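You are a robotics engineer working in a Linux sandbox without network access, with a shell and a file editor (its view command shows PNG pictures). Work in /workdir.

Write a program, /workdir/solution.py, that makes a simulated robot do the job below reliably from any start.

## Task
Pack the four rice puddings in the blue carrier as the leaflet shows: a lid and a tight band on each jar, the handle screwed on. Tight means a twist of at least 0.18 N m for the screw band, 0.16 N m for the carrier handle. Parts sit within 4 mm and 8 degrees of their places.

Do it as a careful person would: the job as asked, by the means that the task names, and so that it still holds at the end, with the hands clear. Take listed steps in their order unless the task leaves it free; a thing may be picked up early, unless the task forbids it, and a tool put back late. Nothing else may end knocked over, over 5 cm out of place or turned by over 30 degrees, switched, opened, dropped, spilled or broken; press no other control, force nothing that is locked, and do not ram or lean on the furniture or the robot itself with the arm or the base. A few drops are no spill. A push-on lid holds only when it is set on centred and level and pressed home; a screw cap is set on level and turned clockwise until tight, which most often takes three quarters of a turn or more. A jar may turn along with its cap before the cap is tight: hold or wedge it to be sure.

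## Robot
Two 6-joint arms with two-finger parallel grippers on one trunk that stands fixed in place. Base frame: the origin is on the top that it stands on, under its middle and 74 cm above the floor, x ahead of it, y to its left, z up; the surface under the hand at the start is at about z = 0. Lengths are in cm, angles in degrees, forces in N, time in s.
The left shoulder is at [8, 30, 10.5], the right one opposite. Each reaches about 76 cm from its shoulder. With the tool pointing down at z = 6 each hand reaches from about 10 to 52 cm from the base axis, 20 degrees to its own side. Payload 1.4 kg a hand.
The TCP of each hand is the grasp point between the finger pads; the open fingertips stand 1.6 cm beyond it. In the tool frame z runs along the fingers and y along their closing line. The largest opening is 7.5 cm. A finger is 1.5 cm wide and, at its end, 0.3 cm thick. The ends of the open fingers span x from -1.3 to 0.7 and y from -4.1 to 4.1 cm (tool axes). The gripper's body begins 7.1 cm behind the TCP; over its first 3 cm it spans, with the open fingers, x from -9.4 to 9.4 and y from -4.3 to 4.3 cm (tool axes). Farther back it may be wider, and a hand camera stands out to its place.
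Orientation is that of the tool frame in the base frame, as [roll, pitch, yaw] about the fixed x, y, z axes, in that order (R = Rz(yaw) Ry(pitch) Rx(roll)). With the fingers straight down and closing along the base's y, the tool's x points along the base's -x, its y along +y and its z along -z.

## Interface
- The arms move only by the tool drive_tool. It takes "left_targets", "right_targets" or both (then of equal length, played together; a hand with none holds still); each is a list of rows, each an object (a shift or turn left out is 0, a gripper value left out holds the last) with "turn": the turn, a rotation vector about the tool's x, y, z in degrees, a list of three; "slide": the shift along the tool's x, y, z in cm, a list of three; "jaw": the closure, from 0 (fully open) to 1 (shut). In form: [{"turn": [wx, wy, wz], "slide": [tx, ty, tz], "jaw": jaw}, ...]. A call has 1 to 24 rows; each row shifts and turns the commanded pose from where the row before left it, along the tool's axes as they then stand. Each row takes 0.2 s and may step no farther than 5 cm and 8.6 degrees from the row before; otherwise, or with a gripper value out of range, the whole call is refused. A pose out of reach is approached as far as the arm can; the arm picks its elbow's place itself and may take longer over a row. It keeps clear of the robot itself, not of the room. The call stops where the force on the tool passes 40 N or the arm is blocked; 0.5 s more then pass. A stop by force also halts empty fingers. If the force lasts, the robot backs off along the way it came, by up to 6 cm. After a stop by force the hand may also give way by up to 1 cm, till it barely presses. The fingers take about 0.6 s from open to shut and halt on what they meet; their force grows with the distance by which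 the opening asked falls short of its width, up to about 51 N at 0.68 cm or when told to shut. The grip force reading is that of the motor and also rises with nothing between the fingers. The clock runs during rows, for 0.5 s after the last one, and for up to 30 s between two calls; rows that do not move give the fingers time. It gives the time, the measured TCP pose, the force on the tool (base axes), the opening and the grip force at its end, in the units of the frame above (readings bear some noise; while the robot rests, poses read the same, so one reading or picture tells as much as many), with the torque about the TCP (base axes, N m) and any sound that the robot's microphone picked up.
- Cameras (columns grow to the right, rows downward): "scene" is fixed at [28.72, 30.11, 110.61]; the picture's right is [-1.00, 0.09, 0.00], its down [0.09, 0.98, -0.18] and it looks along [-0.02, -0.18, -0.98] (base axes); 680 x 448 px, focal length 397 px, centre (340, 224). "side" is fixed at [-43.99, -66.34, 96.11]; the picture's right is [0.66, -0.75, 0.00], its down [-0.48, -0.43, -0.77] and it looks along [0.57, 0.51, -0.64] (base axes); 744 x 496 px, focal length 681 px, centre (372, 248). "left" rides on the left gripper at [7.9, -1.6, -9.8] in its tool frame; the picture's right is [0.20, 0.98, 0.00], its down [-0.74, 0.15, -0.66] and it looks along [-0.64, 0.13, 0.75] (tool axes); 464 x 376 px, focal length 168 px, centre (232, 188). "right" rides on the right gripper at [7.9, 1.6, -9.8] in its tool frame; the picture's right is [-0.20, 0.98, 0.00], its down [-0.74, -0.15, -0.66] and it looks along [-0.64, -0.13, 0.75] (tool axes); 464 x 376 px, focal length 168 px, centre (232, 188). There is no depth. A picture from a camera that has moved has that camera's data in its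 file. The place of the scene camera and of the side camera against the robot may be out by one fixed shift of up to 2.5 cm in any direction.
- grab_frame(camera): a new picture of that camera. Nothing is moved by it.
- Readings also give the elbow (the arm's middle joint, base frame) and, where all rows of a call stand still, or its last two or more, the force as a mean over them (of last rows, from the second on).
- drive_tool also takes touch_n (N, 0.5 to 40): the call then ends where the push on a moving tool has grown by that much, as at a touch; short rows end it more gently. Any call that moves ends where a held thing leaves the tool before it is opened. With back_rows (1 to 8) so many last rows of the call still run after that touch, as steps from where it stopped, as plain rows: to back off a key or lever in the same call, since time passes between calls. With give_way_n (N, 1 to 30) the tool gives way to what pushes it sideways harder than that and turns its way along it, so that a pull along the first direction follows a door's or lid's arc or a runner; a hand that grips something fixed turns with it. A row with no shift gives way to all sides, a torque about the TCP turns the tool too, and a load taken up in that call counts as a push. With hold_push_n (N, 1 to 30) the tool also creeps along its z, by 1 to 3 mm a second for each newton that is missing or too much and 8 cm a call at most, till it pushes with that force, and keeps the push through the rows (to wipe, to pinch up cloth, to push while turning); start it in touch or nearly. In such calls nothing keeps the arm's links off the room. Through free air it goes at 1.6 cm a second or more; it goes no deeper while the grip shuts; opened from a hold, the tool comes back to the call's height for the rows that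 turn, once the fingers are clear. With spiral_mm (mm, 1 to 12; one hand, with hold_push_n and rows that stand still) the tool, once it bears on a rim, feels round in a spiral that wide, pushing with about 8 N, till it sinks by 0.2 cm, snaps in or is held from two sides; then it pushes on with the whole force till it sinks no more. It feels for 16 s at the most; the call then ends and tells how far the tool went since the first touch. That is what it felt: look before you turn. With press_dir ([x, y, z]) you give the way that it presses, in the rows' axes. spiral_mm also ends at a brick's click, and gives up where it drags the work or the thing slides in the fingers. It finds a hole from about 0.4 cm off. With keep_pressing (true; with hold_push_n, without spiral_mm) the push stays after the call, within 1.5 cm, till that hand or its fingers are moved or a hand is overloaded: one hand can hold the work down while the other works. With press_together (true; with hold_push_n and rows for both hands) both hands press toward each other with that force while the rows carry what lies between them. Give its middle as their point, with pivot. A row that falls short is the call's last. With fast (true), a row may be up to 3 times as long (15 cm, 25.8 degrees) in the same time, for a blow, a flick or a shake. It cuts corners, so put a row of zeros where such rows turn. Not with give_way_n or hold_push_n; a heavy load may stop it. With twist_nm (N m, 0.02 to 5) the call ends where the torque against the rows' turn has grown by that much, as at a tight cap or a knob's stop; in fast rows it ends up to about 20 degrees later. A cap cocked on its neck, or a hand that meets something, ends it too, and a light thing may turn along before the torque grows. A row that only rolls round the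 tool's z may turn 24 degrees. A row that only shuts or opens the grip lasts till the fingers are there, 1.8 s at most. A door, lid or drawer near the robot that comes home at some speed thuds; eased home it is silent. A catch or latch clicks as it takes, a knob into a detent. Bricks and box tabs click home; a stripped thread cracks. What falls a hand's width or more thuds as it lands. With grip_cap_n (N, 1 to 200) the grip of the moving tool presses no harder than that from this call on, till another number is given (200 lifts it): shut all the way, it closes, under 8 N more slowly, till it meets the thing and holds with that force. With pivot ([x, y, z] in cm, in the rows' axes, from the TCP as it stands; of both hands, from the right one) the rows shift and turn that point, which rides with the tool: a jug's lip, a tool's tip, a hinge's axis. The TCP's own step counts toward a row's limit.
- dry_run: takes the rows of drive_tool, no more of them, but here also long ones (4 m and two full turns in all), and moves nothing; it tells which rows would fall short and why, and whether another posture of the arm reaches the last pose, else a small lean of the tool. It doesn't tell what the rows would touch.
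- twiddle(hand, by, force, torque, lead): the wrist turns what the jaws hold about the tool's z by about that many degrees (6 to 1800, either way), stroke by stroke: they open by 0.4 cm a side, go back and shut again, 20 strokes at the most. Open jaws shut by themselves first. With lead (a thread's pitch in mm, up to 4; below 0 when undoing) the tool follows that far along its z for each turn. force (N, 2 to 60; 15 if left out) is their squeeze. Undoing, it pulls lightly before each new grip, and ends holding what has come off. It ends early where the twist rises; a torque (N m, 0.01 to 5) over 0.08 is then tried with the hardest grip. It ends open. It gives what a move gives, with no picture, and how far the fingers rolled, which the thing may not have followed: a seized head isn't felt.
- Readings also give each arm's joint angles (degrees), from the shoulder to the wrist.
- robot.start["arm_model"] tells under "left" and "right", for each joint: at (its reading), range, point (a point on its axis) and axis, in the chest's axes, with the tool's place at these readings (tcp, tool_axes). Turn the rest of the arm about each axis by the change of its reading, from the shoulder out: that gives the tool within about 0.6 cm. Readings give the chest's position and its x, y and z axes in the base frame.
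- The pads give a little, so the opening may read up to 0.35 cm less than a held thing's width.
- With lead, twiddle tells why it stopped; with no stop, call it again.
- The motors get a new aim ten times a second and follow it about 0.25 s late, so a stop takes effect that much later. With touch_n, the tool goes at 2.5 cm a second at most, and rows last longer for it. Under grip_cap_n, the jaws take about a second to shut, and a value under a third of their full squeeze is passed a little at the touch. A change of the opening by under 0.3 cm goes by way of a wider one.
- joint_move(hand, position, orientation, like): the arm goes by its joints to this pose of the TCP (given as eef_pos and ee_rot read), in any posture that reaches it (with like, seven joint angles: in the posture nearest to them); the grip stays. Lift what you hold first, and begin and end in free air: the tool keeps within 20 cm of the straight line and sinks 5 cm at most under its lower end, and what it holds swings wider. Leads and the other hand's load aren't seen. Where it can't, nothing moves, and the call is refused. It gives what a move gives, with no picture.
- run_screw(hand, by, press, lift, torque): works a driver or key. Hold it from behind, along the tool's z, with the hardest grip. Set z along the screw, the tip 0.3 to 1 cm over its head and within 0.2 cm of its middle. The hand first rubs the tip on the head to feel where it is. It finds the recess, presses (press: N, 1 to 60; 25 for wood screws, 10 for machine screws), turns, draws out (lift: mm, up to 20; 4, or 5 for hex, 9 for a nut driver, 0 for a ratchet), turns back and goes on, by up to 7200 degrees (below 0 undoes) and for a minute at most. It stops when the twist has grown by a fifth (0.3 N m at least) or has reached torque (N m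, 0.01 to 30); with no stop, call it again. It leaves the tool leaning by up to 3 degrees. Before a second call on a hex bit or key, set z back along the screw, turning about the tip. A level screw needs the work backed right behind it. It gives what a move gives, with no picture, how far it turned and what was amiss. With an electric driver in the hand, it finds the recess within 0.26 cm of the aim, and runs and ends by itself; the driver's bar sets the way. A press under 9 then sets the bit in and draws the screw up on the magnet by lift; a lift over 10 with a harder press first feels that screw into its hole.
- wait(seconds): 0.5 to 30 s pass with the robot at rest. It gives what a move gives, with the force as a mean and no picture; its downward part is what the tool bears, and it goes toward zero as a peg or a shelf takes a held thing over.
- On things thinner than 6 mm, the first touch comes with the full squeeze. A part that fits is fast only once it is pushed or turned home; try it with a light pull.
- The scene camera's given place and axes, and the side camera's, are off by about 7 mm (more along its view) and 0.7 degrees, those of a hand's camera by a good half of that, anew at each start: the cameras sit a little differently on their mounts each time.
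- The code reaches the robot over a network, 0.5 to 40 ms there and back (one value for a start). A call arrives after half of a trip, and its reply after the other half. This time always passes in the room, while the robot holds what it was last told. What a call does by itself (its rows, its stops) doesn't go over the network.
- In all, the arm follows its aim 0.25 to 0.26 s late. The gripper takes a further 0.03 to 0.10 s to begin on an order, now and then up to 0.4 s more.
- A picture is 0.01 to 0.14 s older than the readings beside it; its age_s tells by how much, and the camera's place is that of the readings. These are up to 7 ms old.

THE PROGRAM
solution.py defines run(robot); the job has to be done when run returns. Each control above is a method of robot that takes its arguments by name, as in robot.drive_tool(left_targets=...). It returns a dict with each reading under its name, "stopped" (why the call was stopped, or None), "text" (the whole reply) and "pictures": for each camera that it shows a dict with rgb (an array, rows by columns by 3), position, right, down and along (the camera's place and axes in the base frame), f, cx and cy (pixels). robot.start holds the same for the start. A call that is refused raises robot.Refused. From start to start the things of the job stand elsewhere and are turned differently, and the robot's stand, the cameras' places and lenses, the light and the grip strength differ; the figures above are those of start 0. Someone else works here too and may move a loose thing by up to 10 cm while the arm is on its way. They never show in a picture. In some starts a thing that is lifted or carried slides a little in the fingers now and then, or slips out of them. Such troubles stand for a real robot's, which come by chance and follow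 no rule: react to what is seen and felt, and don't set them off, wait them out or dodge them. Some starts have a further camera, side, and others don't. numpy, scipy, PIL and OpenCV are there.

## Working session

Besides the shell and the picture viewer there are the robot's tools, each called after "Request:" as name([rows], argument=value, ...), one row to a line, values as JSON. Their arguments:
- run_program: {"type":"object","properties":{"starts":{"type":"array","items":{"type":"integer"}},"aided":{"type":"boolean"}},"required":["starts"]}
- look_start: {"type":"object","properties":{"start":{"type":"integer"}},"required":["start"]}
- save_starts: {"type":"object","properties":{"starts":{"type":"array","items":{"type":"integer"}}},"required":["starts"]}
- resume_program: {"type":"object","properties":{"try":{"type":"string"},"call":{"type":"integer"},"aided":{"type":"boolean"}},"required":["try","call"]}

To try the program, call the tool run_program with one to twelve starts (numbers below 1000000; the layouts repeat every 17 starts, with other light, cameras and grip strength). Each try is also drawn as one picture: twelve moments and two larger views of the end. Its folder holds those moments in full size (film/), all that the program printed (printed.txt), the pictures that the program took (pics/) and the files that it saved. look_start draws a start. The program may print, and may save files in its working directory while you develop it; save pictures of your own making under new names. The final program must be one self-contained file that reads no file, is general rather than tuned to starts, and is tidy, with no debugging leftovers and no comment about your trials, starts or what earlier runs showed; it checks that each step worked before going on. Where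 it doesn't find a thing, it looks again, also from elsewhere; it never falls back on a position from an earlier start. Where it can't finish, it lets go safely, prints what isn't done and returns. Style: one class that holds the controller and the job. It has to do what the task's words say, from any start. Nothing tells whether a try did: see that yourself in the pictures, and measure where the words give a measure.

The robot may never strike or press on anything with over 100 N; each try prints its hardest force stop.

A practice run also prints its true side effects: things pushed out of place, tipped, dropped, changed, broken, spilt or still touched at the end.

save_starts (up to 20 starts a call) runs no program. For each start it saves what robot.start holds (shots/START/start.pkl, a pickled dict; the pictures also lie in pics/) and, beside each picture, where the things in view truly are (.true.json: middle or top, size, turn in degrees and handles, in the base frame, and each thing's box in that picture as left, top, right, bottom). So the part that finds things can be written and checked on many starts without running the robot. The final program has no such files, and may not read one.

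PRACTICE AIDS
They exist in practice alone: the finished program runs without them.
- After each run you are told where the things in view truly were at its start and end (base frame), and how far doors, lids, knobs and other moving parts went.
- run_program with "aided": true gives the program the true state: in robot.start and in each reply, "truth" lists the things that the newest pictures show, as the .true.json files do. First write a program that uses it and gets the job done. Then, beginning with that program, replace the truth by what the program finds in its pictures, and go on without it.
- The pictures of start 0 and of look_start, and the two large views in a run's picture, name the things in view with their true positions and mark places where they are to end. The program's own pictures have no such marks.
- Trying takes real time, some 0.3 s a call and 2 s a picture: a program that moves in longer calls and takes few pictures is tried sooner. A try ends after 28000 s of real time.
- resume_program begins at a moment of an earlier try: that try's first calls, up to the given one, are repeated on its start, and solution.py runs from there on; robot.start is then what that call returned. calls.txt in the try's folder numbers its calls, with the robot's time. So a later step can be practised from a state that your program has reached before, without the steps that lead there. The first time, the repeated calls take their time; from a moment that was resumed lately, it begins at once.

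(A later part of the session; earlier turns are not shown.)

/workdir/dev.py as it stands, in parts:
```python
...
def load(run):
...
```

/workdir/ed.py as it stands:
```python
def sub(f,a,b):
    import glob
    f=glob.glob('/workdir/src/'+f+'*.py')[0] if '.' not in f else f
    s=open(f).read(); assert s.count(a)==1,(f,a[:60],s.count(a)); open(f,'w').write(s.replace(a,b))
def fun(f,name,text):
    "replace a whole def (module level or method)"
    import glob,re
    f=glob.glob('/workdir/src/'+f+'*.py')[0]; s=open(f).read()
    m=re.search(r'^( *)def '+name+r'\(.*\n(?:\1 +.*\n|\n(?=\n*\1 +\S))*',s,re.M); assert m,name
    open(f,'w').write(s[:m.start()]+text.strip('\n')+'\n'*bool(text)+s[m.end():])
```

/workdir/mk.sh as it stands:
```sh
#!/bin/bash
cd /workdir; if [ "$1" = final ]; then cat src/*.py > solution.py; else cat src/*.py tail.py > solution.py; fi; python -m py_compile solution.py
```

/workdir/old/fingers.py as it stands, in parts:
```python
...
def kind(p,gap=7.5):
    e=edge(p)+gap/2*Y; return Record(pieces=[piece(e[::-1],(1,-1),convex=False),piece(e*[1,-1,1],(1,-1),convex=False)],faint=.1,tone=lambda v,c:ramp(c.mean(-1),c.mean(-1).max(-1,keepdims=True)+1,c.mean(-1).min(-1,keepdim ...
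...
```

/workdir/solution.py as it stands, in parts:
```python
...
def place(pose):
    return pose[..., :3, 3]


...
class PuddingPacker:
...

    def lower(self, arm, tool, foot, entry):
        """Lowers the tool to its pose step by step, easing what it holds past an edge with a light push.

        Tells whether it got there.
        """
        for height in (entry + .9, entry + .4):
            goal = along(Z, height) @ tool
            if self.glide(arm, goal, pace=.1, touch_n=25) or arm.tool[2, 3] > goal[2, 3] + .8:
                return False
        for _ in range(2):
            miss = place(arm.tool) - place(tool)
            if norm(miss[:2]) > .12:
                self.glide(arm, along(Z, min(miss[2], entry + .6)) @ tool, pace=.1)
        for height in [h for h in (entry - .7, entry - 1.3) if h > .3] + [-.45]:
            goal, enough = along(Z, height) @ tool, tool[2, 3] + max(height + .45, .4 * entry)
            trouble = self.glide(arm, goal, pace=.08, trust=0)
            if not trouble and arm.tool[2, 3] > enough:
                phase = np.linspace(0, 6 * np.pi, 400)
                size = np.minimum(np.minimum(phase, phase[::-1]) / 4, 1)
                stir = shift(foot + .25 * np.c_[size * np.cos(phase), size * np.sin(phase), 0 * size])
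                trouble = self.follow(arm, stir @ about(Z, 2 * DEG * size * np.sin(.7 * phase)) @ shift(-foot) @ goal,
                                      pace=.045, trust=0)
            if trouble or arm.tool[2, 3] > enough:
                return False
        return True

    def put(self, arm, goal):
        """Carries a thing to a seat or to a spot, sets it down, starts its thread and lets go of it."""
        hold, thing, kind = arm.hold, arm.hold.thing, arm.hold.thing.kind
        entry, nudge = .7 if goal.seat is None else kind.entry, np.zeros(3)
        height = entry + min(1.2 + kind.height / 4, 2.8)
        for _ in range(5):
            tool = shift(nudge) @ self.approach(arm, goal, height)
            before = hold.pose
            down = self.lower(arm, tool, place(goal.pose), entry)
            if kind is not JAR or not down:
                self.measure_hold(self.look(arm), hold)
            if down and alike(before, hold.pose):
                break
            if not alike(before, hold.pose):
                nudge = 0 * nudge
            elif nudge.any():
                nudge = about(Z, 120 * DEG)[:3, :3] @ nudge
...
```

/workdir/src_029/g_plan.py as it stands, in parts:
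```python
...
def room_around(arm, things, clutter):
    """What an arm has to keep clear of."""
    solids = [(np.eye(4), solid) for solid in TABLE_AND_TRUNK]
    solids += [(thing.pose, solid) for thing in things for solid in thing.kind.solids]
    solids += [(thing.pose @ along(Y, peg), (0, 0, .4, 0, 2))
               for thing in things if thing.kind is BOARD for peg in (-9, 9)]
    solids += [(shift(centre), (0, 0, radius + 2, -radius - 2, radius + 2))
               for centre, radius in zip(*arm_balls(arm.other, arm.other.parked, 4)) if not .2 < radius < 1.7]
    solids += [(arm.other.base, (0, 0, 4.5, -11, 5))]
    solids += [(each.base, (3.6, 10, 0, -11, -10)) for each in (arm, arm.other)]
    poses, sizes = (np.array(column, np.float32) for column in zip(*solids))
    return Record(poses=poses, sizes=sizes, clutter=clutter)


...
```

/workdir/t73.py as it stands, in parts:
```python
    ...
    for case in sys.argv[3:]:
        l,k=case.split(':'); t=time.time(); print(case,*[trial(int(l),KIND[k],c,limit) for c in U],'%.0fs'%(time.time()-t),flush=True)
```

```bash
cd /workdir; python - <<'E'
from ed import *
sub('g',"""    solids += [(arm.other.base, (0, 0, 4.5, -11, 5))]
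    solids += [(each.base, (3.6, 10, 0, -11, -10)) for each in (arm, arm.other)]
""","""    solids += [(arm.other.base, (0, 0, 4.5, -11, 5)), (arm.other.base, (3.6, 10, .5, -11, -3.5)),
               (arm.base, (3.6, 10, 0, -11, -10))]
""")
E
diff -r src src_029; sed -i "s/for c in U\],'%.0fs'/for c in U[::int(os.environ.get('K',1))]],'%.0fs'/" t73.py
(K=4 timeout 550 python t73.py src .9 9:band 11:band 0:band 16:lid 10:lid 15:band 13:lid > o1.txt &  K=4 timeout 550 python t73.py src .9 15:jar 4:jar 8:jar 5:jar 14:lid 2:handle 3:handle > o2.txt; wait); cat o1.txt o2.txt; ./mk.sh
```

```text
diff -r src/g_plan.py src_029/g_plan.py
18,19c18,19
<     solids += [(arm.other.base, (0, 0, 4.5, -11, 5)), (arm.other.base, (3.6, 10, .5, -11, -3.5)),
<                (arm.base, (3.6, 10, 0, -11, -10))]
---
>     solids += [(arm.other.base, (0, 0, 4.5, -11, 5))]
>     solids += [(each.base, (3.6, 10, 0, -11, -10)) for each in (arm, arm.other)]
9:band 1 1 1 1 1 1 1 1 1 1 1 1 5s
11:band 1 1 1 1 1 1 1 1 1 1 1 1 4s
0:band 1 1 1 1 1 1 1 1 1 1 1 1 5s
16:lid 1 1 1 1 1 1 1 1 1 1 1 1 4s
10:lid 1 1 1 1 1 1 1 1 1 1 1 1 5s
15:band 1 1 1 1 1 1 1 1 1 1 1 1 4s
13:lid 1 1 1 1 1 1 1 1 1 1 1 1 4s
15:jar 1 1 1 1 1 1 1 1 1 1 1 1 5s
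4:jar 1 1 1 1 1 1 1 1 1 1 1 1 5s
8:jar X 2r 1r 2r 2r 1r 2r 2r 2r 1r 2r 2r 109s
5:jar 1r 1r 1r 1r 1r 1r 1r 1r 1r 1r 1r 1r 9s
14:lid 1 1 1 1 1 1 1 1 1 1 1 1 4s
2:handle 1 1 1 1 1 1 1 1 1 1 1 1 4s
3:handle 1r 1r 1r 1r 1r 1r 1r 1r 1r 1r 1r 1r 15s
```

Request:
run_program(starts=[83,170008,17009], aided=true)

```text
start 83: the program ran to its end; ended at 857 s after 553 calls; force stops 0; side effects: none; picture: runs/034_start83/film.png
truly, at the start (base frame, cm): jar carrier middle [36.5, 15.9, 2.0], turned -98.0 degrees; pudding jar middle [29.4, 47.5, 4.3], turned -142.0 degrees; pudding jar lid middle [29.4, -23.1, 2.1], turned -157.0 degrees; pudding jar middle [50.9, 41.4, 4.0], turned -92.0 degrees; pudding jar lid middle [31.3, -0.9, 1.3], turned -142.0 degrees; pudding jar middle [16.6, 23.4, 3.3], turned -148.0 degrees; pudding jar lid middle [19.4, -0.3, 1.1], turned 13.0 degrees; pudding jar middle [35.7, 33.6, 4.3], turned 17.0 degrees; pudding jar lid middle [19.1, 15.8, 1.1], turned -2.0 degrees; screw band middle [32.2, -33.9, 0.8], turned -175.0 degrees; screw band middle [18.7, -22.1, 0.8], turned -91.0 degrees; screw band middle [16.0, -9.1, 0.8], turned 121.0 degrees; screw band middle [44.9, -23.8, 1.8], turned 70.0 degrees; carrier handle middle [36.6, -9.6, 7.1], turned -108.0 degrees; pudding board middle [35.5, 42.0, 0.5], turned -90.0 degrees; lid board middle [35.5, -16.0, 1.0], turned -90.0 degrees
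truly, at the end (base frame, cm): jar carrier middle [36.5, 15.9, 2.0], turned -98.0 degrees; pudding jar middle [40.4, 10.6, 4.3], turned 171.0 degrees; pudding jar lid middle [40.4, 10.5, 8.1], turned -101.0 degrees; pudding jar middle [32.6, 21.1, 4.3], turned -99.0 degrees; pudding jar lid middle [32.7, 21.1, 8.1], turned -117.0 degrees; pudding jar middle [31.3, 12.1, 4.3], turned 171.0 degrees; pudding jar lid middle [31.3, 12.0, 8.1], turned 47.0 degrees; pudding jar middle [41.7, 19.8, 4.3], turned -10.0 degrees; pudding jar lid middle [41.7, 19.7, 8.1], turned 6.0 degrees; screw band middle [32.6, 21.1, 7.4], turned 177.0 degrees; screw band middle [41.7, 19.8, 7.4], turned -131.0 degrees; screw band middle [31.3, 12.1, 7.4], turned 62.0 degrees; screw band middle [40.4, 10.6, 7.4], turned -18.0 degrees; carrier handle middle [36.5, 15.9, 8.9], turned -76.0 degrees; pudding board middle [35.5, 42.0, 0.5], turned -90.0 degrees; napkin middle [34.5, -47.9, 2.1], its own corners [[37.2, -40.3, 0.1], [42.2, -48.4, 0.1], [32.9, -59.1, 0.1], [26.0, -52.7, 0.1]], 27% lying open
real 1622 cpu 35

start 170008: the program ran to its end; ended at 917 s after 581 calls; force stops 0; side effects: none; picture: runs/034_start170008/film.png
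truly, at the start (base frame, cm): jar carrier middle [22.8, 13.6, 2.0], turned 91.0 degrees; pudding jar middle [14.4, 32.9, 3.9], turned 106.0 degrees; pudding jar lid middle [35.5, -22.7, 2.1], turned 115.0 degrees; pudding jar middle [30.8, 33.6, 4.3], turned 148.0 degrees; pudding jar lid middle [42.6, -28.3, 2.1], turned -111.0 degrees; pudding jar middle [16.8, 52.9, 4.3], turned 101.0 degrees; pudding jar lid middle [38.3, -2.0, 1.7], turned 0.0 degrees; pudding jar middle [39.0, 22.4, 3.3], turned 144.0 degrees; pudding jar lid middle [29.6, -13.7, 2.1], turned 169.0 degrees; screw band middle [48.6, -13.5, 0.8], turned -19.0 degrees; screw band middle [37.5, 4.5, 0.8], turned 12.0 degrees; screw band middle [22.4, -30.6, 1.4], turned -180.0 degrees; screw band middle [11.6, -8.1, 0.8], turned 153.0 degrees; carrier handle middle [35.3, -37.6, 1.7], turned -180.0 degrees; pudding board middle [30.5, 42.0, 0.5], turned -90.0 degrees; lid board middle [30.5, -16.0, 1.0], turned -90.0 degrees
truly, at the end (base frame, cm): jar carrier middle [22.8, 13.6, 2.0], turned 91.0 degrees; pudding jar middle [18.1, 18.2, 4.3], turned -179.0 degrees; pudding jar lid middle [27.5, 9.2, 8.1], turned 164.0 degrees; pudding jar middle [18.2, 9.0, 4.3], turned 90.0 degrees; pudding jar lid middle [18.2, 8.9, 8.1], turned -35.0 degrees; pudding jar middle [27.4, 9.1, 4.3], turned 3.0 degrees; pudding jar lid middle [18.1, 18.2, 8.1], turned 61.0 degrees; pudding jar middle [27.3, 18.3, 4.3], turned -178.0 degrees; screw band middle [18.1, 18.2, 7.4], turned -65.0 degrees; screw band middle [27.3, 18.3, 7.4], turned -65.0 degrees; screw band middle [18.2, 9.0, 7.4], turned -159.0 degrees; screw band middle [27.4, 9.1, 7.4], turned 55.0 degrees; carrier handle middle [22.8,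 13.6, 8.9], turned 1.0 degrees; napkin middle [29.4, -48.1, 1.9], its own corners [[32.3, -39.9, 0.1], [37.3, -48.4, 0.1], [27.9, -59.1, 0.1], [21.0, -52.7, 0.1]], 26% lying open; pudding board middle [30.5, 42.0, 0.5], turned -90.0 degrees; daisy pitcher middle [17.5, -59.8, 6.0], turned -90.0 degrees
Looking again: the band is not where it was.
real 1714 cpu 57

start 17009: the program ran to its end; ended at 801 s after 513 calls; force stops 0; side effects: none; picture: runs/034_start17009/film.png
truly, at the start (base frame, cm): jar carrier middle [34.4, 5.4, 2.0], turned -86.0 degrees; pudding jar middle [47.5, 44.3, 4.3], turned -101.0 degrees; pudding jar lid middle [47.4, -12.7, 2.1], turned -54.0 degrees; pudding jar middle [38.4, 49.4, 4.3], turned 70.0 degrees; pudding jar lid middle [17.4, -9.4, 1.1], turned -145.0 degrees; pudding jar middle [22.4, 29.4, 4.3], turned 84.0 degrees; pudding jar lid middle [38.7, -10.2, 2.1], turned 24.0 degrees; pudding jar middle [42.0, 24.1, 4.3], turned -19.0 degrees; pudding jar lid middle [17.2, -1.9, 1.1], turned 5.0 degrees; screw band middle [37.5, -23.5, 1.8], turned 75.0 degrees; screw band middle [24.0, -29.0, 1.8], turned 64.0 degrees; screw band middle [46.4, -30.8, 1.8], turned -64.0 degrees; carrier handle middle [49.9, -4.8, 6.1], turned -98.0 degrees; pudding board middle [35.5, 37.0, 0.5], turned -90.0 degrees; lid board middle [35.5, -21.0, 1.0], turned -90.0 degrees; napkin middle [34.5, -52.9, 2.1], its own corners [[37.2, -45.3, 0.1], [42.2, -53.4, 0.1], [32.9, -64.1, 0.1], [26.0, -57.7, 0.1]], 27% lying open
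truly, at the end (base frame, cm): jar carrier middle [34.4, 5.4, 2.0], turned -86.0 degrees; pudding jar middle [30.1, 0.5, 4.3], turned -84.0 degrees; pudding jar lid middle [29.5, 9.7, 8.1], turned -66.0 degrees; pudding jar middle [38.6, 10.3, 4.3], turned 4.0 degrees; pudding jar lid middle [38.6, 10.3, 8.1], turned -103.0 degrees; pudding jar middle [29.5, 9.7, 4.3], turned 4.0 degrees; pudding jar lid middle [39.2, 1.1, 8.1], turned 43.0 degrees; pudding jar middle [39.3, 1.1, 4.3], turned 6.0 degrees; pudding jar lid middle [30.1, 0.5, 8.1], turned 26.0 degrees; screw band middle [38.6, 10.3, 7.4], turned 49.0 degrees; screw band middle [39.3, 1.1, 7.4], turned -5.0 degrees; screw band middle [29.5, 9.7, 7.4], turned 55.0 degrees; screw band middle [30.1, 0.5, 7.4], turned -111.0 degrees; carrier handle middle [34.4, 5.4, 8.9], turned -79.0 degrees; napkin middle [34.5, -52.9, 2.1], its own corners [[37.2, -45.3, 0.1], [42.2, -53.4, 0.1], [32.9, -64.1, 0.1], [26.0, -57.7, 0.1]], 27% lying open; pudding board middle [35.5, 37.0, 0.5], turned -90.0 degrees
real 1426 cpu 34
```

```bash
cd /workdir; K=24 python t73.py src_029 .9 8:jar; grep -h "PICK band" runs/034_start17009/log.txt runs/034_start83/log.txt | cut -c1-150; python - <<'E'
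import glob,re,numpy as np
R={}
for f in sorted(glob.glob('runs/0[123]*/log.txt')):
    if f[5:8]<'017': continue
    table=False
    for l in open(f):
        if 'PICK' in l: table='seat None' in l; kind=l.split()[3]
        m=re.search(r'(low cmd \S+|stir) \[(.*?)\]',l)
        if m: z=float(m.group(2).split()[2])
        if ' lower ' in l and table: R.setdefault(kind,[]).append(z)
for k,v in R.items(): print(k,len(v),np.sort(v).tolist())
E
python - <<'E'
import json,glob
for n in (422,429,436,440,446,450,457,461,467,471,480): print(n,json.load(open(glob.glob(f'/workdir/runs/030_start83/pics/{n}_*.json')[0]))['position'])
E
grep -n "" runs/030_start83/calls.txt | sed -n 376,445p | awk '{printf "%s:%s ", $2,substr($4,1,4)}'
```

```text
8:jar X 2r 46s
 297 #240 PICK band right lean 18 cost 0.3 [ 48.14 -30.89   1.02] t0 seat 0 [31.85  0.36  6.7 ] t0 [-1. 27.  3. 45. -1.  2.]
 370 #282 PICK band right lean 26 cost 0.4 [ 39.21 -23.6    1.02] t0 seat 2 [41.15  1.09  6.7 ] t0 [10.  3. 35. 29.  4. -8.]
 449 #327 PICK band right lean 26 cost 0.6 [ 25.67 -29.17   1.01] t0 seat 1 [31.27  9.57  6.7 ] t0 [  9. -29.  59.  42. -15.  33.]
 531 #376 PICK band left lean 34 cost 1.3 [ 17.28 -22.02   0.02] t0 seat 3 [40.32 10.23  6.7 ] t0 [-72.  45. -23.  47. -26.  49.]
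 298 #247 PICK band left lean 26 cost 0.5 [16.29 -9.12 -0.02] t0 seat 1 [31.6  12.06  6.7 ] t0 [-77.  18.  18.  26.  -1.   3.]
 388 #302 PICK band right lean 34 cost 1.3 [ 45.25 -23.92   0.98] t0 seat 0 [40.76 10.66  6.7 ] t0 [10. 13. 27. 20. -5.  7.]
 475 #355 PICK band right lean 34 cost 7.3 [ 32.48 -34.08   0.01] t0 seat 3 [33.07 21.03  6.7 ] t0 [ -3. -13.  55.  20. -14.  21.]
 570 #408 PICK band right lean 18 cost 5.5 [ 18.97 -22.21  -0.  ] t0 seat None [ 16. -12.   0.] t0 [ 31. -29.  60.  47.  -8.  30.]
 591 #426 PICK band left lean 26 cost 0.5 [ 16. -12.   0.] t0 seat 2 [42.08 19.58  6.7 ] t0 [-79.  23.  11.  28.   3.  -7.]
lid 8 [0.08, 0.09, 0.11, 0.12, 0.13, 0.15, 0.25, 0.27]
band 16 [-0.28, -0.24, 0.07, 0.09, 0.11, 0.12, 0.14, 0.15, 0.15, 0.16, 0.17, 0.19, 0.19, 0.2, 0.28, 1.29]
handle 18 [-0.3, -0.19, -0.17, -0.13, -0.11, -0.11, -0.09, -0.09, -0.09, -0.09, -0.07, -0.06, -0.04, -0.02, 0.0, 0.0, 0.05, 0.28]
jar 17 [-0.08, -0.02, -0.01, 0.05, 0.06, 0.06, 0.08, 0.1, 0.1, 0.14, 0.19, 0.2, 0.28, 0.35, 0.46, 0.49, 0.62]
422 [21.45, -25.74, 9.73]
429 [17.71, -25.7, 7.73]
436 [18.36, -26.14, 5.31]
440 [17.75, -25.79, 7.42]
446 [18.3, -25.9, 4.86]
450 [17.67, -25.73, 6.68]
457 [18.38, -26.21, 4.56]
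461 [13.47, -39.97, 6.92]
467 [14.42, -39.9, 4.26]
471 [13.43, -39.96, 6.2]
480 [13.84, -39.71, 3.79]
550.7:grab 551.6:dry_ 554.3:driv 554.3:dry_ 556.2:driv 556.2:grab 556.3:dry_ 558.8:driv 560.5:driv 561.9:driv 562.6:dry_ 564.1:driv 564.1:grab 565.6:driv 566.8:driv 568.5:driv 573.8:driv 578.3:driv 578.3:grab 580.0:driv 580.1:dry_ 581.0:driv 581.0:grab 582.4:driv 583.5:driv 585.2:driv 590.5:driv 595.0:driv 595.0:grab 596.8:driv 596.9:dry_ 597.8:driv 597.8:grab 599.2:driv 600.4:driv 602.1:driv 607.4:driv 611.9:driv 611.9:grab 613.7:driv 614.3:dry_ 619.4:driv 619.4:grab 620.6:driv 621.8:driv 623.5:driv 628.8:driv 633.1:driv 633.1:grab 634.9:driv 635.0:dry_ 635.9:driv 635.9:grab 637.2:driv 638.3:driv 639.2:driv 640.1:driv 641.9:driv 647.2:driv 651.5:driv 651.5:grab 653.2:driv 655.1:driv 656.2:driv 657.8:driv 657.8:dry_ 660.3:driv 661.3:driv 662.6:driv 666.5:driv 
```

```bash
cd /workdir; python - <<'E'
from ed import *
sub('h',"def lower(self, arm, tool, foot, entry):","def lower(self, arm, tool, foot, entry, allowance):")
sub('h',"        Tells whether it got there.\n","        Tells whether it got there, or higher by no more than the allowance.\n")
sub('h',"max(height + .45, .4 * entry)","max(height + .45, allowance)")
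sub('h',"""        entry, nudge = .7 if goal.seat is None else kind.entry, np.zeros(3)
        height = entry + min(1.2 + kind.height / 4, 2.8)
""","""        entry, allowance = (.7, .7) if goal.seat is None else (kind.entry, .4 * kind.entry)
        height, nudge = entry + min(1.2 + kind.height / 4, 2.8), np.zeros(3)
""")
sub('h',"self.lower(arm, tool, place(goal.pose), entry)","self.lower(arm, tool, place(goal.pose), entry, allowance)")
E
./mk.sh final; diff solution.py final_029.py | grep -c '^<'; awk 'length>120' solution.py | wc -l; cp -r src src_035; cp solution.py final_035.py
```

```text
8
0
```

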